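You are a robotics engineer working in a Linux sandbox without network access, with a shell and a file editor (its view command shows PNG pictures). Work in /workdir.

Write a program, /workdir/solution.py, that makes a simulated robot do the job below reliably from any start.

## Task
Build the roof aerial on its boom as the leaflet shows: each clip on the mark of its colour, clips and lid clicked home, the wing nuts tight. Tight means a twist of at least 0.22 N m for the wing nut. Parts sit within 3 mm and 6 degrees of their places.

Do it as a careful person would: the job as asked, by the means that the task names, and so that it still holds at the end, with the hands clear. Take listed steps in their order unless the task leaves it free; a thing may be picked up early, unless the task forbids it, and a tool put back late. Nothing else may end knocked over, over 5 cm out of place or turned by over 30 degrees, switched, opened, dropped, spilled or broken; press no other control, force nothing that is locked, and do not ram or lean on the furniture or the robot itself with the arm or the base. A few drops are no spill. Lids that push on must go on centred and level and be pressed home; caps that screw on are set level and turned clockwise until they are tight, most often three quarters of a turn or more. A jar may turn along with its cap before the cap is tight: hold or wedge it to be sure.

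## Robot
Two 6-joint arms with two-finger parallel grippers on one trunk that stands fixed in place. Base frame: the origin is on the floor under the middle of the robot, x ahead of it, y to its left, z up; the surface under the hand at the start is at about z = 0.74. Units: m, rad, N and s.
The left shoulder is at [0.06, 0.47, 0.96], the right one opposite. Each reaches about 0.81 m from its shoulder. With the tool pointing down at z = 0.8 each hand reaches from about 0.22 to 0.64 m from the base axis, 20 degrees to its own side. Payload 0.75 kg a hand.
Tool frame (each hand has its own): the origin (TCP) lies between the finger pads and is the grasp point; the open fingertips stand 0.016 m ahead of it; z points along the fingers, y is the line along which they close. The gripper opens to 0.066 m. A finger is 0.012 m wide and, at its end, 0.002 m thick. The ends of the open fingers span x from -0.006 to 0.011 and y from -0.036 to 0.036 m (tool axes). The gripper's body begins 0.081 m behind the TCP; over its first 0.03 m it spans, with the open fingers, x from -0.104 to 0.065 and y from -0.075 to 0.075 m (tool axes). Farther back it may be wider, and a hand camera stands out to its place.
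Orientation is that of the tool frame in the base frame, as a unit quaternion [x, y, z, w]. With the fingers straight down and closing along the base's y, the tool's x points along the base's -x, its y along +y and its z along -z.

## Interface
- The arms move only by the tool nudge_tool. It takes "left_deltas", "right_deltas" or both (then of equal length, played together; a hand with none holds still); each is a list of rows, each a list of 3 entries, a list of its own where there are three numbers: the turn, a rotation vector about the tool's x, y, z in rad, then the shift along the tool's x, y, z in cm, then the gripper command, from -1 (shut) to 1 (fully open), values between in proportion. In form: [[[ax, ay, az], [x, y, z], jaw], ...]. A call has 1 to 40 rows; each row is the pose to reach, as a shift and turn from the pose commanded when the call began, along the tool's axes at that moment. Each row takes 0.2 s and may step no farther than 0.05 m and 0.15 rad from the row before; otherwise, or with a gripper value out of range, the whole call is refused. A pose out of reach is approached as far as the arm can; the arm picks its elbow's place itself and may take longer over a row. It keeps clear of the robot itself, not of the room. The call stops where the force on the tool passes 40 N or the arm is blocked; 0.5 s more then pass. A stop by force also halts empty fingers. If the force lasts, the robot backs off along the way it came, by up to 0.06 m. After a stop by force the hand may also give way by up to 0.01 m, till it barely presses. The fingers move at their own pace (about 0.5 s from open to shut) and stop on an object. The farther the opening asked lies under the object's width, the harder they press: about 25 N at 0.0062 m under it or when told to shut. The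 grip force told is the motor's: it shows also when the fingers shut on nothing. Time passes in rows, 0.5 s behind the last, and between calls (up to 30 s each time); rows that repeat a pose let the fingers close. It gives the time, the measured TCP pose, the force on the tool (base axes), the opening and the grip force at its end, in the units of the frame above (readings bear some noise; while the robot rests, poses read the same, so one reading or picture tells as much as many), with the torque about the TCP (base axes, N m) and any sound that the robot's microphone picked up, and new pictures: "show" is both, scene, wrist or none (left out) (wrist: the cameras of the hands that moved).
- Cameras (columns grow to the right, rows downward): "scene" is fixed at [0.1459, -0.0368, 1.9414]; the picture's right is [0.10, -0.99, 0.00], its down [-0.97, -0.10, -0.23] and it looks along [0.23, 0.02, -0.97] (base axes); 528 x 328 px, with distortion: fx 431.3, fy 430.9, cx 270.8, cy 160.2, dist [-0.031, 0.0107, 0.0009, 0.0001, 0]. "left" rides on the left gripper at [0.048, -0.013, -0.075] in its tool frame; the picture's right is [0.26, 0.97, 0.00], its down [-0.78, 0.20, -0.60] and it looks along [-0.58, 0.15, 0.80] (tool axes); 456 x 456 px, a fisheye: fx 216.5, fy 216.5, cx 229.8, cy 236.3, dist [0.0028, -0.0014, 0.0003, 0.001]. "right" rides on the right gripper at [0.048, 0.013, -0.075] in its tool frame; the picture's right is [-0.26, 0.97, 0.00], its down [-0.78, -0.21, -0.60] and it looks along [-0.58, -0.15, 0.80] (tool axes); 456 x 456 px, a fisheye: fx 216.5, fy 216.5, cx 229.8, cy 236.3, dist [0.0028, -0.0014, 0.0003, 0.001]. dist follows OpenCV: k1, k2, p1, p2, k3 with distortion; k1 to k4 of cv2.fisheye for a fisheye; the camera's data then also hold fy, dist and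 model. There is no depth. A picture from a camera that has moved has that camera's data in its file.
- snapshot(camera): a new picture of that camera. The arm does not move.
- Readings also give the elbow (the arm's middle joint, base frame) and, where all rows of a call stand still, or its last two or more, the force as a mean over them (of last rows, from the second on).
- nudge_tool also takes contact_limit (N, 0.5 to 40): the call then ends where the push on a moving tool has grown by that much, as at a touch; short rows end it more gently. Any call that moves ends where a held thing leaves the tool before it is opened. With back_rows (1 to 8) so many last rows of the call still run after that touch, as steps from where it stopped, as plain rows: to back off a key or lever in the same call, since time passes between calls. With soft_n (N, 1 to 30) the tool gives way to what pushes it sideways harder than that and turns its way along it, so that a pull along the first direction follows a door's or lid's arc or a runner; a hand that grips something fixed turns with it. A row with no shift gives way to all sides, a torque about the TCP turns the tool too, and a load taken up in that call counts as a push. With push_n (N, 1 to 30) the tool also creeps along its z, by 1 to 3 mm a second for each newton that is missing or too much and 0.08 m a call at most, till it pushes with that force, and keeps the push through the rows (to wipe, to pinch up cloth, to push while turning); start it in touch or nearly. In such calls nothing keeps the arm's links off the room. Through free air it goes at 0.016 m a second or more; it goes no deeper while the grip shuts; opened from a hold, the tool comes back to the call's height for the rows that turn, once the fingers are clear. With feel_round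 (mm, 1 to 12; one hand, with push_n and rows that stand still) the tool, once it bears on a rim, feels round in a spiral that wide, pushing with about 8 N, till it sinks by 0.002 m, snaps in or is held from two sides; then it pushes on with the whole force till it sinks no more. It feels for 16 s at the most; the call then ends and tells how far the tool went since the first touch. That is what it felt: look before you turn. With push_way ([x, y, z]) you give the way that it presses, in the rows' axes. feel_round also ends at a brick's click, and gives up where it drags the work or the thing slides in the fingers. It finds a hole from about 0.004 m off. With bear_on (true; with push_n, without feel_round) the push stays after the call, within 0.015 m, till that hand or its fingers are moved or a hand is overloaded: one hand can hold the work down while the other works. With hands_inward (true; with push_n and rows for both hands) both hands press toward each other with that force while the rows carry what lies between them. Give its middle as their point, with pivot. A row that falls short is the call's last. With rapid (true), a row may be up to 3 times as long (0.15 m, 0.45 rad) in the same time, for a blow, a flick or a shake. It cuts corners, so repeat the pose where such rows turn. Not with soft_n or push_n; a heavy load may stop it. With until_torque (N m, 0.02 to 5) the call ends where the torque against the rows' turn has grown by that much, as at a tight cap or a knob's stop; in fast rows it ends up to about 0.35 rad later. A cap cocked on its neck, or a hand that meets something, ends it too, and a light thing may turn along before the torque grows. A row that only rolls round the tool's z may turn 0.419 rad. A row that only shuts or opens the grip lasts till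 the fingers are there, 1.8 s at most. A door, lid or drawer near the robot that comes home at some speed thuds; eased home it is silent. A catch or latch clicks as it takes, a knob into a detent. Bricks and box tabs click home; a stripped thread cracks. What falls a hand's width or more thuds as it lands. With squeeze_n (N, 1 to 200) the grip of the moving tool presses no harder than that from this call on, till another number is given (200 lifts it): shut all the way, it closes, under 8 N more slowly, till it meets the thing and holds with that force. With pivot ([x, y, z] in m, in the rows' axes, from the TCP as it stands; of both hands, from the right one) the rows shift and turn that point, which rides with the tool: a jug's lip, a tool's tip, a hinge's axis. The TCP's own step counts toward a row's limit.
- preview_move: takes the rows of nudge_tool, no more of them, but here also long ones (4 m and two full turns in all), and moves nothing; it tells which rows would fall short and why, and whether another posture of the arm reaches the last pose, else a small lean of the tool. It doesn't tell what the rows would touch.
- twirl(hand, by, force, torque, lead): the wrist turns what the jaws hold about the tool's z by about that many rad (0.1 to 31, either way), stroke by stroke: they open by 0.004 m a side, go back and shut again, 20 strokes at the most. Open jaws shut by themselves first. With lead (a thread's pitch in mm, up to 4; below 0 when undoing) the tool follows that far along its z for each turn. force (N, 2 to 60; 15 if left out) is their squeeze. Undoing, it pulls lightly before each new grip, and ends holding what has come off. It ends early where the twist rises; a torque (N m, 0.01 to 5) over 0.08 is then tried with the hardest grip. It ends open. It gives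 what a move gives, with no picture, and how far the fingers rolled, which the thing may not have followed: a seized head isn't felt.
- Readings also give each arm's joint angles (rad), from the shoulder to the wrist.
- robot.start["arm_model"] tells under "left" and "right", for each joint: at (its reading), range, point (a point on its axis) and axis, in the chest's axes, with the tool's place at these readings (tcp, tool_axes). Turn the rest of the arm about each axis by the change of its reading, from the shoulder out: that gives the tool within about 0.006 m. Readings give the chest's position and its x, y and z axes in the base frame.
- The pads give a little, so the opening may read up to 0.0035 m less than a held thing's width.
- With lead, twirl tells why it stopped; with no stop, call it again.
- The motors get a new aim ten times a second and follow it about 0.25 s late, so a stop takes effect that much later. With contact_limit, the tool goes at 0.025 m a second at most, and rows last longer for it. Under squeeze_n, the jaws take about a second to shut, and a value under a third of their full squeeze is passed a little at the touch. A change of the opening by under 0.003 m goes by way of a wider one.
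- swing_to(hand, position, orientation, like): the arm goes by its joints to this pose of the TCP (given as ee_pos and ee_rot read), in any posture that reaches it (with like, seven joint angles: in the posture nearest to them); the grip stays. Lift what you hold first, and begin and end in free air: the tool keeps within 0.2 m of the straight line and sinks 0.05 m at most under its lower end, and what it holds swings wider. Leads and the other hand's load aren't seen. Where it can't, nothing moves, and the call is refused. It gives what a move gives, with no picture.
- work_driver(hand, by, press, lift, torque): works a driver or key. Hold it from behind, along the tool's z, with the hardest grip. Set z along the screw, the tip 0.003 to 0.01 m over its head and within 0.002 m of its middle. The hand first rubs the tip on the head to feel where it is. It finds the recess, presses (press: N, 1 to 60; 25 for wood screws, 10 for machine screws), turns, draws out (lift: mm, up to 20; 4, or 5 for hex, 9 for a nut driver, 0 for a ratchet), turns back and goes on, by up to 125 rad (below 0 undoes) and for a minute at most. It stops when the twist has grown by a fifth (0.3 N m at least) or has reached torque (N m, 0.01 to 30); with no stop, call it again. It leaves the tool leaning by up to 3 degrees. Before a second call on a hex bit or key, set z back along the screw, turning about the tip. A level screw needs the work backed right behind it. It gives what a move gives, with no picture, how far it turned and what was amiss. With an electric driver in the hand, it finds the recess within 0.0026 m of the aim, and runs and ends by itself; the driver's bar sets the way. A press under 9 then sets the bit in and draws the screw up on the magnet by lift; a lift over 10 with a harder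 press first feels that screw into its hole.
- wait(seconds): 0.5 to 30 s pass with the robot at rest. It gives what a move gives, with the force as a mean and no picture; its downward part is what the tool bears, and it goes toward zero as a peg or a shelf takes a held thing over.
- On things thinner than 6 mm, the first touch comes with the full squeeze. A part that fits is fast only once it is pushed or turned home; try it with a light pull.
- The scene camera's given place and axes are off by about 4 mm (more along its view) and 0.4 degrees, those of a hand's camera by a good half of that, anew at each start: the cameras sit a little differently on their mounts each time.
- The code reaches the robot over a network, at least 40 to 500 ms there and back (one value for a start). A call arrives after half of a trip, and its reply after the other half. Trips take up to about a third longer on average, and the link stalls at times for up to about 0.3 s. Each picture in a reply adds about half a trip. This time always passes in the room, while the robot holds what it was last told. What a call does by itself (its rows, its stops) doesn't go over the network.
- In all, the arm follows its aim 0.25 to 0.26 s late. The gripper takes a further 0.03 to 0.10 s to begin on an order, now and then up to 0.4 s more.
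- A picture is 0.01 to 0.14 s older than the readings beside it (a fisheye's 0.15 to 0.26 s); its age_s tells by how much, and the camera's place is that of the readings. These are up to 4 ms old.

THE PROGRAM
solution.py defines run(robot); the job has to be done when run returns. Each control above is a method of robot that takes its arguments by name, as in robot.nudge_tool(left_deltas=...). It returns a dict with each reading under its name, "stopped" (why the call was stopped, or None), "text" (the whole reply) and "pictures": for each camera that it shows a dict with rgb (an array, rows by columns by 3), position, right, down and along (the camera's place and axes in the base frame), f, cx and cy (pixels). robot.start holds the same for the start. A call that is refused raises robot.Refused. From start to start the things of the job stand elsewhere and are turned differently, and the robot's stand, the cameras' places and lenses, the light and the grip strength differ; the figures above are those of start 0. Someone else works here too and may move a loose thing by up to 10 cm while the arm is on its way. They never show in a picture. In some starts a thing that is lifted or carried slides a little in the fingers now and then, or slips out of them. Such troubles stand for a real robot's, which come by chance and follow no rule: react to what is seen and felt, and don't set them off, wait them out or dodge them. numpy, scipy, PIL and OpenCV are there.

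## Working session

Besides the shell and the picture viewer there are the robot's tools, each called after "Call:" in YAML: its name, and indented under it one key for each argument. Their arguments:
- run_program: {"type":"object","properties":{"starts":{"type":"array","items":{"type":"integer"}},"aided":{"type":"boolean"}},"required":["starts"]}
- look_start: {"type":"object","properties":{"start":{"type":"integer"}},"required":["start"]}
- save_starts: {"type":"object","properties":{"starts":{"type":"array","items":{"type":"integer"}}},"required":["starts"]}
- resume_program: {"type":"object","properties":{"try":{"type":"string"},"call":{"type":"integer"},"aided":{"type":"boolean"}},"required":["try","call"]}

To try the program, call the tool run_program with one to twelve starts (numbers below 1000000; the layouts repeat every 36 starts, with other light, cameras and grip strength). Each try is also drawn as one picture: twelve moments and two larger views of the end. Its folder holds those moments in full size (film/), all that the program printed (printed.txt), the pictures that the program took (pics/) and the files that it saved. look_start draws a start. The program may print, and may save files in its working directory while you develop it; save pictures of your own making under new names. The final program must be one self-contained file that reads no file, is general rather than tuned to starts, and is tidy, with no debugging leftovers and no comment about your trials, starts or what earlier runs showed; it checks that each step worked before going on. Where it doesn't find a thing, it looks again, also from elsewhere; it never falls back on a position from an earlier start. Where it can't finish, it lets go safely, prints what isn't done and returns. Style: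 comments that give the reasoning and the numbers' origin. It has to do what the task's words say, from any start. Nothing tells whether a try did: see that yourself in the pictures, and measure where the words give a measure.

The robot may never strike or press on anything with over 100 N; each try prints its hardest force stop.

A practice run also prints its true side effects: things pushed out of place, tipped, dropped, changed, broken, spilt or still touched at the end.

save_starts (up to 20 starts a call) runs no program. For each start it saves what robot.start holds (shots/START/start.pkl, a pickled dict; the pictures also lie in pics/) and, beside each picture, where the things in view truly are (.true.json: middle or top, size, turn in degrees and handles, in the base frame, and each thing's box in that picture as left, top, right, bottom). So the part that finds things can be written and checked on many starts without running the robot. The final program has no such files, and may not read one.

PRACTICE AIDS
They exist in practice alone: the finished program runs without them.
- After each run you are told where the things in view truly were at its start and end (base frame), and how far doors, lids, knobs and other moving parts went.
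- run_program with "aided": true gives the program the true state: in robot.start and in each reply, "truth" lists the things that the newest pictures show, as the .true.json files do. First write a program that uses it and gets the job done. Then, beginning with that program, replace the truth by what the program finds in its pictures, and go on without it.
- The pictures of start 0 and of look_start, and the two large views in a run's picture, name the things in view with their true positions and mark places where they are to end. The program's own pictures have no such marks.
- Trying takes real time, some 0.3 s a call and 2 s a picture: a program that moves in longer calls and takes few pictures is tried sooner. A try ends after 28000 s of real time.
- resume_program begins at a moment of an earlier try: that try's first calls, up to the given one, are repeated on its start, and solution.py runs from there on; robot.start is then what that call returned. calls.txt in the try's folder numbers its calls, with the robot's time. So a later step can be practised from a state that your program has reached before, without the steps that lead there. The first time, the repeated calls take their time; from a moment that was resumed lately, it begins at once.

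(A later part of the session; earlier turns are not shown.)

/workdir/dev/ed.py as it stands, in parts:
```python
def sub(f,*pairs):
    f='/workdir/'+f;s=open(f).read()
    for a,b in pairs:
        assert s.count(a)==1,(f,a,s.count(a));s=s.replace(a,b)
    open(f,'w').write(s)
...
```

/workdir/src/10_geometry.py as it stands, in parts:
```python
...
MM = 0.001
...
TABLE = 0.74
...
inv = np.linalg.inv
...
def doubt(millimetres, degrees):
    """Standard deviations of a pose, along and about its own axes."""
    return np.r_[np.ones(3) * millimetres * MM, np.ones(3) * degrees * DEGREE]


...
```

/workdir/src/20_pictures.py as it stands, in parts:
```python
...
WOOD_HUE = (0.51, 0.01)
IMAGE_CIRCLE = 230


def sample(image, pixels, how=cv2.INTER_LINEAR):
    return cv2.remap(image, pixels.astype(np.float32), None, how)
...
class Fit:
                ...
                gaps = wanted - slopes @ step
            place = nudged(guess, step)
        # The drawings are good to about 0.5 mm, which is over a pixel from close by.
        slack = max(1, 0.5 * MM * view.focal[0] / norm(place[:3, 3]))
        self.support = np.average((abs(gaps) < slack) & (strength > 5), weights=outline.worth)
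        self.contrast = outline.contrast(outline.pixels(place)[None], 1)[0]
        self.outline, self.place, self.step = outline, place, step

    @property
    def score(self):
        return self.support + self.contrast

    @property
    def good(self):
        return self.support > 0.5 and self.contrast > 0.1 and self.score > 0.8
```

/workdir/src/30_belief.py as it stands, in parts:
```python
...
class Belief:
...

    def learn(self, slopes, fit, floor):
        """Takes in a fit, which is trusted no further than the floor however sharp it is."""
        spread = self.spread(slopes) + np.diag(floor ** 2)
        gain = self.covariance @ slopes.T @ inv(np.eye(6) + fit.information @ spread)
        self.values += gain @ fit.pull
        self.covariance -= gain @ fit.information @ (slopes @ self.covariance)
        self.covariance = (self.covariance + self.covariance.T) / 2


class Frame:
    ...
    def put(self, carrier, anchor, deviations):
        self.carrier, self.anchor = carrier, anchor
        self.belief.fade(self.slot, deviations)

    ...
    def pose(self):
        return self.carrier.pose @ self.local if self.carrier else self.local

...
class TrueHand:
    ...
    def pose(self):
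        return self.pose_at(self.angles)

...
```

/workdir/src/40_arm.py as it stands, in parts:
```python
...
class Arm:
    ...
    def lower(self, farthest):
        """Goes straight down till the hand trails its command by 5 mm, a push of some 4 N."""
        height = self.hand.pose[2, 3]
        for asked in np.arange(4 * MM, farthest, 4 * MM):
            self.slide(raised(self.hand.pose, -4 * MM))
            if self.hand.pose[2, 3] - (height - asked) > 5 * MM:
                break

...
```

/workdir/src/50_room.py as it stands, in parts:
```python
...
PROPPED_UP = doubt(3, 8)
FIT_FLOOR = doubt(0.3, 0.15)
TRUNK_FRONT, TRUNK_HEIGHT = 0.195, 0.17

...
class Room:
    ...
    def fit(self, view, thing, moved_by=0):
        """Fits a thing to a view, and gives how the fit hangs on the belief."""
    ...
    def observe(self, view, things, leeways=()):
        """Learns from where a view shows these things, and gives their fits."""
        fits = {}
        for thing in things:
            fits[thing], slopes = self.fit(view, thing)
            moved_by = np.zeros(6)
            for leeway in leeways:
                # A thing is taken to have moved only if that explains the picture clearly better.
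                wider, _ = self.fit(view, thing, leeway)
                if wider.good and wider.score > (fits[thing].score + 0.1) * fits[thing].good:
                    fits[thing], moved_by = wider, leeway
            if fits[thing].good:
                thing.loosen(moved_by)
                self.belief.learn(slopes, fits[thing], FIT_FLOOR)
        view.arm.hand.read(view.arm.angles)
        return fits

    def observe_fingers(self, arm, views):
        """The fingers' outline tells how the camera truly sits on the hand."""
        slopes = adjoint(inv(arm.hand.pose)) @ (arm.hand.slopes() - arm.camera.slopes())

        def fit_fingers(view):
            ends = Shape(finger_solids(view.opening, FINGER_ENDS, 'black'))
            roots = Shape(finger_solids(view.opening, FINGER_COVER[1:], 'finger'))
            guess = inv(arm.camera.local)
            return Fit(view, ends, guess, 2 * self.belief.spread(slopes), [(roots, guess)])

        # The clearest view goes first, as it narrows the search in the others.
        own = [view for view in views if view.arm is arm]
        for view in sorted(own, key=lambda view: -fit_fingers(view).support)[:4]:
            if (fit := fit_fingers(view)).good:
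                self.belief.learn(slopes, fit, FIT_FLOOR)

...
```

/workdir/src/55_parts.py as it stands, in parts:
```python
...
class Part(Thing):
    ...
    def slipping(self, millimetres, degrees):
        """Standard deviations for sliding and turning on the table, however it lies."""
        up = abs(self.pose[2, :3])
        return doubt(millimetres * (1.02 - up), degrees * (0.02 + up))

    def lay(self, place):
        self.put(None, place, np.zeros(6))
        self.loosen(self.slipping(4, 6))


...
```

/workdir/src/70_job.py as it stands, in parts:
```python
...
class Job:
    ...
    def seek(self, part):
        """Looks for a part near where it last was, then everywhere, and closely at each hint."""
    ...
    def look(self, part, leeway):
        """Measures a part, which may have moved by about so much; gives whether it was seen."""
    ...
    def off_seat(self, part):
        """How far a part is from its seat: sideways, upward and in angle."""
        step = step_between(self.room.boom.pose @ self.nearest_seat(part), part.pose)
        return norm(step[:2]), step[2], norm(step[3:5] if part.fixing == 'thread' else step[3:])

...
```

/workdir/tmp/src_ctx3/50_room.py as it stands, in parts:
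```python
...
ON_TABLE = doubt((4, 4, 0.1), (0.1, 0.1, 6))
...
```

```bash
cd /workdir/dev; f(){ awk -v a=$2 -v b=$3 '$1>=a && $1<=b' ../runs/024_start$1/trace.txt | sed 's/  */ /g; s/\[ /[/g; s/look held//; s/click False//' | cut -c1-140; }; echo 41; f 41 776 815; echo 46; f 46 508 560; for s in 37 52; do echo $s; grep -B3 "has slid" ../runs/024_start$s/trace.txt | sed 's/  */ /g; s/\[ /[/g' | cut -c1-140; done
```

```text
41
776 look free w23.1 boom 0.92 part 0.67 0.14 true [0. 122. 68.] 109.0/0 err [-0.1 1. 0.5] -22/4 off [1.2 0.6 3.6]
776 == t1607 wing nut 2 left tilt 0 w15 firm 1 slide 0 cost 0.5 seat
778 look free w23.1 boom 1.00 part 0.91 0.60 true [-131. -93. 11.] -76.0/0 err [0. -0.6 0.2] 0/0 
784  w13.8 boom 1.00 part 0.75 0.17 true [-131. -95. 51.] -76.0/0 err [0.4 0.1 -0.3] -0/0 
786  w13.8 boom 0.97 part 0.80 0.44 true [-4. 177. 109.] -30.0/0 err [0.9 -0. -0.5] 0/0 off [4.4 30.6 0.4]
792  w13.8 boom 0.91 part 0.77 0.50 true [0. 181. 92.] -30.0/1 err [0.9 -0.6 -0.9] 0/0 off [1. 13.2 0.3]
800  w13.8 boom 0.94 part 0.79 0.49 true [-1. 181. 90.] -30.0/0 err [0.7 -0.5 0.1] 0/1 off [0.7 12.2 0.7]
804 roll 2.43 w12.9 at 2.39 tz 0.08 Fz 5 z 828.8
805 BADLOOK held w12.9 boom 0.93 part 0.36 0.09 true [0. 180. 84.] -144.0/0 err [1.7 0.6 -2. ] -24/1 off [2. 4.1 1. ]
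805 press False  Fz [1.9, 14.6, 17.1, 5.1] [2. 4.1 1. ]
807 BADLOOK held w12.9 boom 0.97 part 0.35 0.15 true [-2. 181. 91.] -8.0/2 err [-0.3 1.1 -1.5] -22/2 off [3.5 11.6 1.7]
810 BADLOOK held w12.9 boom 0.86 part 0.35 0.16 true [2. 179. 92.] -7.0/3 err [-1. 0.9 -1.3] -23/1 off [1.1 12.8 0.4]
812 BADLOOK held w12.9 boom 0.89 part 0.38 0.15 true [1. 178. 92.] -7.0/3 err [-0.9 1.1 -1.5] -23/1 off [0.9 12.6 0.3]
46
508 look free w34.2 boom 0.81 part 0.91 0.56 true [0. 221. 71.] -90.0/0 err [-0. 1. 0.5] 0/0 off [0.1 0. 0.2]
508 == t1218 wing nut 1 left tilt 0 w15 firm 1 slide 0 cost 0.5 seat
511 look free w23.2 boom 0.00 part 0.85 0.64 true [68. 521. 11.] -1.0/0 err [0.2 0.6 0.4] -0/0 
518  w13.9 boom 0.00 part 0.87 0.39 true [71. 522. 50.] -2.0/0 err [-0.6 0.9 -0.2] 0/0 
520  w13.9 boom 0.84 part 0.82 0.22 true [-1. 119. 98.] -60.0/1 err [-0.3 0.4 -0.6] 0/1 off [2.9 29.5 0.5]
523  w13.9 boom 0.93 part 0.74 0.20 true [0. 122. 81.] -60.0/0 err [0.2 -0. -0.9] 0/0 off [0.1 12.2 0.3]
528 roll 2.15 w13.2 at 2.39 tz 0.08 Fz 10 z 814.7
529 BADLOOK held w13.2 boom 0.94 part 0.38 0.07 true [1. 122. 74.] -159.0/3 err [-2.1 0.6 -6. ] -24/1 off [1.2 0.1 0.7]
529 press False  Fz [0.8, 8.3, 12.5, 12.1, 10.0] [1.2 0.1 0.7]
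531 BADLOOK held w13.2 boom 0.97 part 0.28 0.02 true [1. 122. 87.] -39.0/1 err [0.4 -0.2 -6.4] -22/0 off [1.3 12.7 0.3]
533 BADLOOK held w13.2 boom 0.91 part 0.21 0.02 true [0. 123. 86.] -38.0/1 err [0.7 -0.6 -5.9] -21/0 off [0.8 12.2 0.1]
539 * None stopped in row 7 (left hand): the torque grew by the amount asked; the commanded
539 roll 2.16 w13.2 at 1.90 tz -0.09 Fz 3 z 813.3
540 BADLOOK held w13.2 boom 0.92 part 0.30 0.02 true [1. 122. 74.] -131.0/0 err [-2.4 -0.7 -8.7] -24/1 off [1.5 -2.6 0.5]
540 press False  Fz [1.4, 0.9, 7.7, 12.6, 3.0] [1.5 -2.6 0.5]
542 BADLOOK held w13.2 boom 0.96 part 0.29 0.07 true [-2. 122. 88.] -36.0/4 err [1.3 -1.1 -7.6] -22/0 off [1.3 12.5 0.5]
549 BADLOOK held w13.2 boom 0.91 part 0.28 0.04 true [-1. 123. 88.] -38.0/4 err [1.4 -1.7 -7.5] -22/1 off [0.9 12.6 0.8]
553 roll 2.13 w13.2 at 2.39 tz 0.03 Fz 1 z 819.6
554 BADLOOK held w13.2 boom 0.98 part 0.31 -0.02 true [5. 119. 79.] -160.0/4 err [-2.3 0. -7.6] -22/1 off [4.2 3.5 1.1]
554 press False  Fz [0.2, 0.9, 0.6, 1.1] [4.2 3.5 1.1]
556 BADLOOK held w13.2 boom 0.92 part 0.32 0.01 true [1. 122. 94.] -38.0/4 err [0.8 -0.9 -8. ] -22/1 off [2.1 18.1 0.7]
559 BADLOOK held w13.2 boom 0.94 part 0.21 0.04 true [-2. 124. 88.] -38.0/4 err [1. -1.5 -8. ] -22/0 off [1.1 12.1 0.2]
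37
468 look free w23.1 boom 0.90 part 0.93 0.62 true [-132. 200. 11.] 53.0/0 err [-0.6 0. 0.2] 1/0 
476 look held w13.9 boom 0.87 part 0.89 0.37 true [-132. 200. 50.] 54.0/0 err [-0.4 0.8 1.9] 0/0 
478 look held w13.9 boom 0.88 part 0.77 0.31 true [1. 121. 97.] 150.0/1 err [-1.2 1. 1.1] 0/0 off [0.1 30.2 0.3]
478 !!! move it has slid in the fingers
--
727 look free w22.8 boom 0.86 part 0.86 0.59 true [-155. -78. 11.] -46.0/0 err [-0. -1. 0.1] 1/0 
735 look held w13.9 boom 0.89 part 0.77 0.23 true [-153. -78. 54.] -46.0/1 err [0.1 -1.1 -0.9] 1/0 
737 look held w13.9 boom 0.96 part 0.86 0.43 true [0. 262. 106.] -31.0/1 err [-2.4 0.5 1.1] 1/1 off [3. 29.2 1.1]
737 !!! move it has slid in the fingers
52
478 look free w23.0 boom 0.83 part 0.95 0.57 true [-152. -23. 11.] 45.0/0 err [-0.5 1.5 0.2] -1/0 
491 look held w13.8 boom 0.62 part 0.84 0.40 true [-152. -25. 53.] 46.0/1 err [-0.1 1.7 -0.5] -1/1 
493 look held w13.8 boom 0.89 part 0.87 0.35 true [1. 118. 95.] -23.0/1 err [-1.3 1.3 1.5] -2/1 off [2.5 28.6 1.5]
493 !!! move it has slid in the fingers
--
621 look free w23.0 boom 0.00 part 0.94 0.61 true [-75. 186. 11.] 90.0/0 err [0.4 1. 0.1] -0/0 
626 look held w13.8 boom 0.00 part 0.91 0.33 true [-75. 186. 51.] 90.0/0 err [0.5 1. -0.5] -1/0 
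628 look held w13.8 boom 0.97 part 0.92 0.52 true [-2. 181. 105.] 150.0/1 err [-0.3 0.8 1.7] -1/0 off [2.9 28.8 0.2]
628 !!! move it has slid in the fingers
```

```bash
cd /workdir/dev
cat ev.py v2.py
```

```text
"""Re-runs the filter on a logged run, whatever the control flow was."""
from rp import *
import re,glob
class Stub:
    Refused=Exception
    def __init__(s,L):s.L=L;s.start=L[0][2];s.i=0
    def snapshot(s,**k):return s.L[s.i][2]
def rerun(run,on_look,first=0,last=10**9):
    L=Replay(run).L;R=Stub(L);job=Job(R);room=job.room;D=f'/workdir/runs/{run}/'
    N=sorted(int(f[len(D)+5:-3]) for f in glob.glob(D+'state*.pk'));S=lambda n:pickle.load(open(D+f'state{n}.pk','rb'))
    n0=max([N[0]]+[n for n in N if n<=first]);load(job,S(n0));E=collections.defaultdict(list)
    for l in open(D+'trace.txt'):E[int(l.split()[0])].append(l)
    B=None
    for i,(n,k,o) in enumerate(L[:last+1]):
        R.i=i
        if o.get('pictures'):B=next((t for t in o.get('truth',[]) if 'boom' in t['name']),B)
        if i<n0:continue
        if n=='nudge_tool' and i>n0:
            h='left' if 'left_deltas' in k else 'right';arm=job.arm=job.arms[h=='right'];arm.take_readings(o);arm.hand.read(arm.angles);jaw=k[h+'_deltas'][-1][2]
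            arm.clicked|='snap' in str(o.get('heard'))
            if jaw==-1 and not arm.held:
                rel=inv(part.pose)@arm.hand.pose;arm.grip=min(part.grips,key=lambda g:norm(step_between(g.pose,rel)*(1,1,1,.05,.05,.05))+g.cost*1e-5);arm.held=part;arm.clicked=False;job.note_held(part)
            if jaw>-1 and arm.held:
                arm.held=None
                if job.off_seat(part)[0]<.01:job.note_on_boom(part)
                else:part.put(None,pose((*part.pose[:2,3],TABLE),(0,0,np.arctan2(part.pose[1,0],part.pose[0,0]))),ON_TABLE/2)
        for l in E[i]:
            if ' == ' in l:
                part=next(p for p in room.parts if f' {p.name} ' in l);j2=Job.__new__(Job);s=S(i);d=s['things'][1+room.parts.index(part)];p=nudged(d['anchor'],s['values'][part.slot])
                if not d['carrier'] and apart(p,part.pose)>.01:part.put(None,p,ON_TABLE)
            elif ' press ' in l:room.boom.loosen(solution.BOOM_PLAY)
            elif ('look ' in l.lower()) and i>n0:
                if job.arm.held:
                    if job.arm.opening<.002:continue
                    try:job.look_at_held()
                    except Setback:pass
                elif part.carrier:job.check_seat(part)
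                else:job.look(part,NUDGED)
                c=apply(part.pose,(part.shape.low+part.shape.high)/2);t=min((t for t in o['truth'] if t['name'].endswith(part.name.rstrip(' 123'))),key=lambda t:norm(t['centre']-c),default=None)
                if t:
                    r=apply(inv(true_pose(B)),np.array(t['centre']))
                    e=np.r_[(apply(inv(room.boom.pose),c)-r)*1e3,(np.arctan2(part.pose[1,0],part.pose[0,0])/DEGREE-t['yaw'])%180-90,np.arccos(min(1,part.pose[2,2]))/DEGREE-t['tilt']]
                    on_look(i,job,part,e,t,B)
from ev import *
from multiprocessing import Pool
def one(a):
    run,_,last=a.partition(':');R=[];P={}
    def f(i,job,p,e,t,B):
        kind=('hover' if job.off_seat(p)[0]<.01 else 'held') if job.arm.held else 'seated' if p.carrier else 'free';F=solution.FITS[p]
        if job.arm.held:
            loc=apply(inv(job.arm.hand.pose)@job.room.boom.pose@inv(true_pose(B)),np.array(t['centre']))*1e3
            if 'l' in P and norm(loc-P['l'])>3 and os.environ.get('V'):print(run,i,p.name,'moved in hand',loc-P['l'])
            P['l']=loc
        else:P.clear()
        R.append((p.name.rstrip(' 123').split()[-1],kind,e,F.support,F.contrast,run,i))
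    rerun(run.replace('_','_start'),f,0,int(last or 10**9));return R
if __name__=='__main__':
    R=sum(Pool(2).map(one,sys.argv[1:],1),[]);pickle.dump(R,open('../tmp/v2.pk','wb'))
    for key in sorted({r[:2] for r in R}):
        if key[1] in os.environ.get('K','hover seated'):
            E=np.array([r[2] for r in R if r[:2]==key]);S=np.array([r[3:5] for r in R if r[:2]==key])
            print('%-9s %-6s'%key,len(E),'mean',E.mean(0),'sd',E.std(0),'max',abs(E).max(0),'min %.2f %.2f'%tuple(S.min(0)))
```

```bash
cd /workdir/dev; python3 - <<'E'
from ed import *
sub('dev/ev.py',("else:part.put(None,pose((*part.pose[:2,3],TABLE),(0,0,np.arctan2(part.pose[1,0],part.pose[0,0]))),ON_TABLE/2)","else:part.lay(pose((*part.pose[:2,3],TABLE),(0,0,np.arctan2(part.pose[1,0],part.pose[0,0]))))"),
("part.put(None,p,ON_TABLE)","part.lay(p)"),("job.look(part,NUDGED)","job.look(part,part.slipping(1.5,2))"))
sub('dev/v2.py',("('hover' if job.off_seat(p)[0]<.01 else 'held')","('held' if job.off_seat(p)[0]>.01 else 'hover' if job.off_seat(p)[1]>.008 else 'down')"),
("    run,_,last=a.partition(':')","    exec(os.environ.get('X',''),solution.__dict__)\n    run,_,last=a.partition(':')"))
sub('src/30_belief.py',('''    def learn(self, slopes, fit, floor):
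        """Takes in a fit, which is trusted no further than the floor however sharp it is."""
        spread = self.spread(slopes) + np.diag(floor ** 2)''','''    def learn(self, slopes, fit):
        spread = self.spread(slopes) + fit.floor'''))
sub('src/50_room.py',("FIT_FLOOR = doubt(0.3, 0.15)\n",""),("fits[thing], FIT_FLOOR)","fits[thing])"),("fit, FIT_FLOOR)","fit)"))
sub('src/20_pictures.py',("IMAGE_CIRCLE = 230\n","IMAGE_CIRCLE = 230\nFIT_FLOOR = doubt(0.3, 0.15)\nEDGE_ERROR = 0.3 * MM\n"),
("""    @property
    def score(self):""",'''    @property
    def floor(self):
        """The covariance that is left however sharp the edges are.

        Glare and blur make a shape look a little larger or smaller, and so nearer or farther.
        """
        points, worth = self.outline.points, self.outline.worth
        sight = np.average(points, 0, worth) - inv(self.place)[:3, 3]
        size = np.sqrt(np.cov(points.T, aweights=worth).trace())
        in_depth = np.r_[sight * EDGE_ERROR / size, 0, 0, 0]
        return np.diag(FIT_FLOOR ** 2) + np.outer(in_depth, in_depth)

    @property
    def score(self):'''))
E
./mk.sh trace; R="024_37 024_44:686 024_52 024_51:720 024_41:801 024_46:524"; time K=hover X="EDGE_ERROR=0" python3 v2.py $R;  K=hover X="EDGE_ERROR=.0003" python3 v2.py $R
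```

```text
dipole    hover  14 mean [ 0.2 -0.  -0.3  0.  -0.1] sd [0.3 0.3 0.3 0.4 0.4] max [0.7 0.6 0.8 1.  0.7] min 0.74 0.34
director  hover  120 mean [ 0.3 -0.2 -0.8 -0.2 -0.6] sd [0.7 0.5 0.8 0.5 1.2] max [1.7 1.2 3.1 1.5 3.2] min 0.71 0.28
lid       hover  14 mean [ 0.4 -0.1 -1.2  0.  -0.4] sd [0.3 0.8 0.3 0.5 0.5] max [0.9 1.6 1.8 0.8 1. ] min 0.80 0.37
nut       hover  35 mean [-0.2  0.5 -0.  -0.2 -0.2] sd [0.6 0.5 0.8 0.6 0.6] max [1.5 1.3 2.4 1.6 1.8] min 0.70 0.13
reflector hover  19 mean [-0.5  0.8  1.  -0.  -0.1] sd [0.6 0.5 0.3 0.3 0.4] max [1.4 1.6 1.7 1.  0.8] min 0.92 0.50
saddle    hover  15 mean [ 0.1 -0.3  0.  -0.1 -0.2] sd [0.8 0.6 0.6 0.3 0.6] max [2.5 1.3 1.5 1.  1.2] min 0.68 0.46
strap     hover  22 mean [-0.   0.6  0.6  0.1 -0.1] sd [0.6 0.4 0.4 0.3 0.6] max [1.5 1.7 1.4 0.6 1.2] min 0.87 0.34
dipole    hover  14 mean [ 0.2 -0.1 -0.2  0.  -0.1] sd [0.3 0.3 0.3 0.4 0.3] max [0.6 0.7 0.6 1.  0.6] min 0.74 0.34
director  hover  120 mean [ 0.4 -0.1 -0.8 -0.2 -0.3] sd [0.6 0.4 0.7 0.5 1.3] max [1.6 1.2 2.9 1.5 2.9] min 0.72 0.29
lid       hover  13 mean [ 0.4 -0.1 -1.  -0.  -0.3] sd [0.3 0.7 0.4 0.5 0.6] max [0.8 1.5 1.8 0.8 0.9] min 0.79 0.36
nut       hover  34 mean [-0.2  0.4 -0.2 -0.2 -0.2] sd [0.6 0.5 0.7 0.6 0.6] max [1.4 1.2 1.6 1.6 1.8] min 0.69 0.12
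reflector hover  19 mean [-0.5  0.7  0.9 -0.  -0.1] sd [0.6 0.5 0.3 0.3 0.5] max [1.4 1.5 1.6 0.9 0.9] min 0.91 0.49
saddle    hover  15 mean [ 0.2 -0.5  0.  -0.1 -0.1] sd [0.8 0.6 0.6 0.3 0.6] max [2.4 1.6 1.4 1.  1.2] min 0.68 0.46
strap     hover  21 mean [-0.1  0.4  0.4  0.1 -0.1] sd [0.5 0.5 0.4 0.3 0.5] max [1.  1.4 1.1 0.7 1.2] min 0.87 0.44
real	4m6.640s
user	7m19.426s
sys	0m14.813s
```

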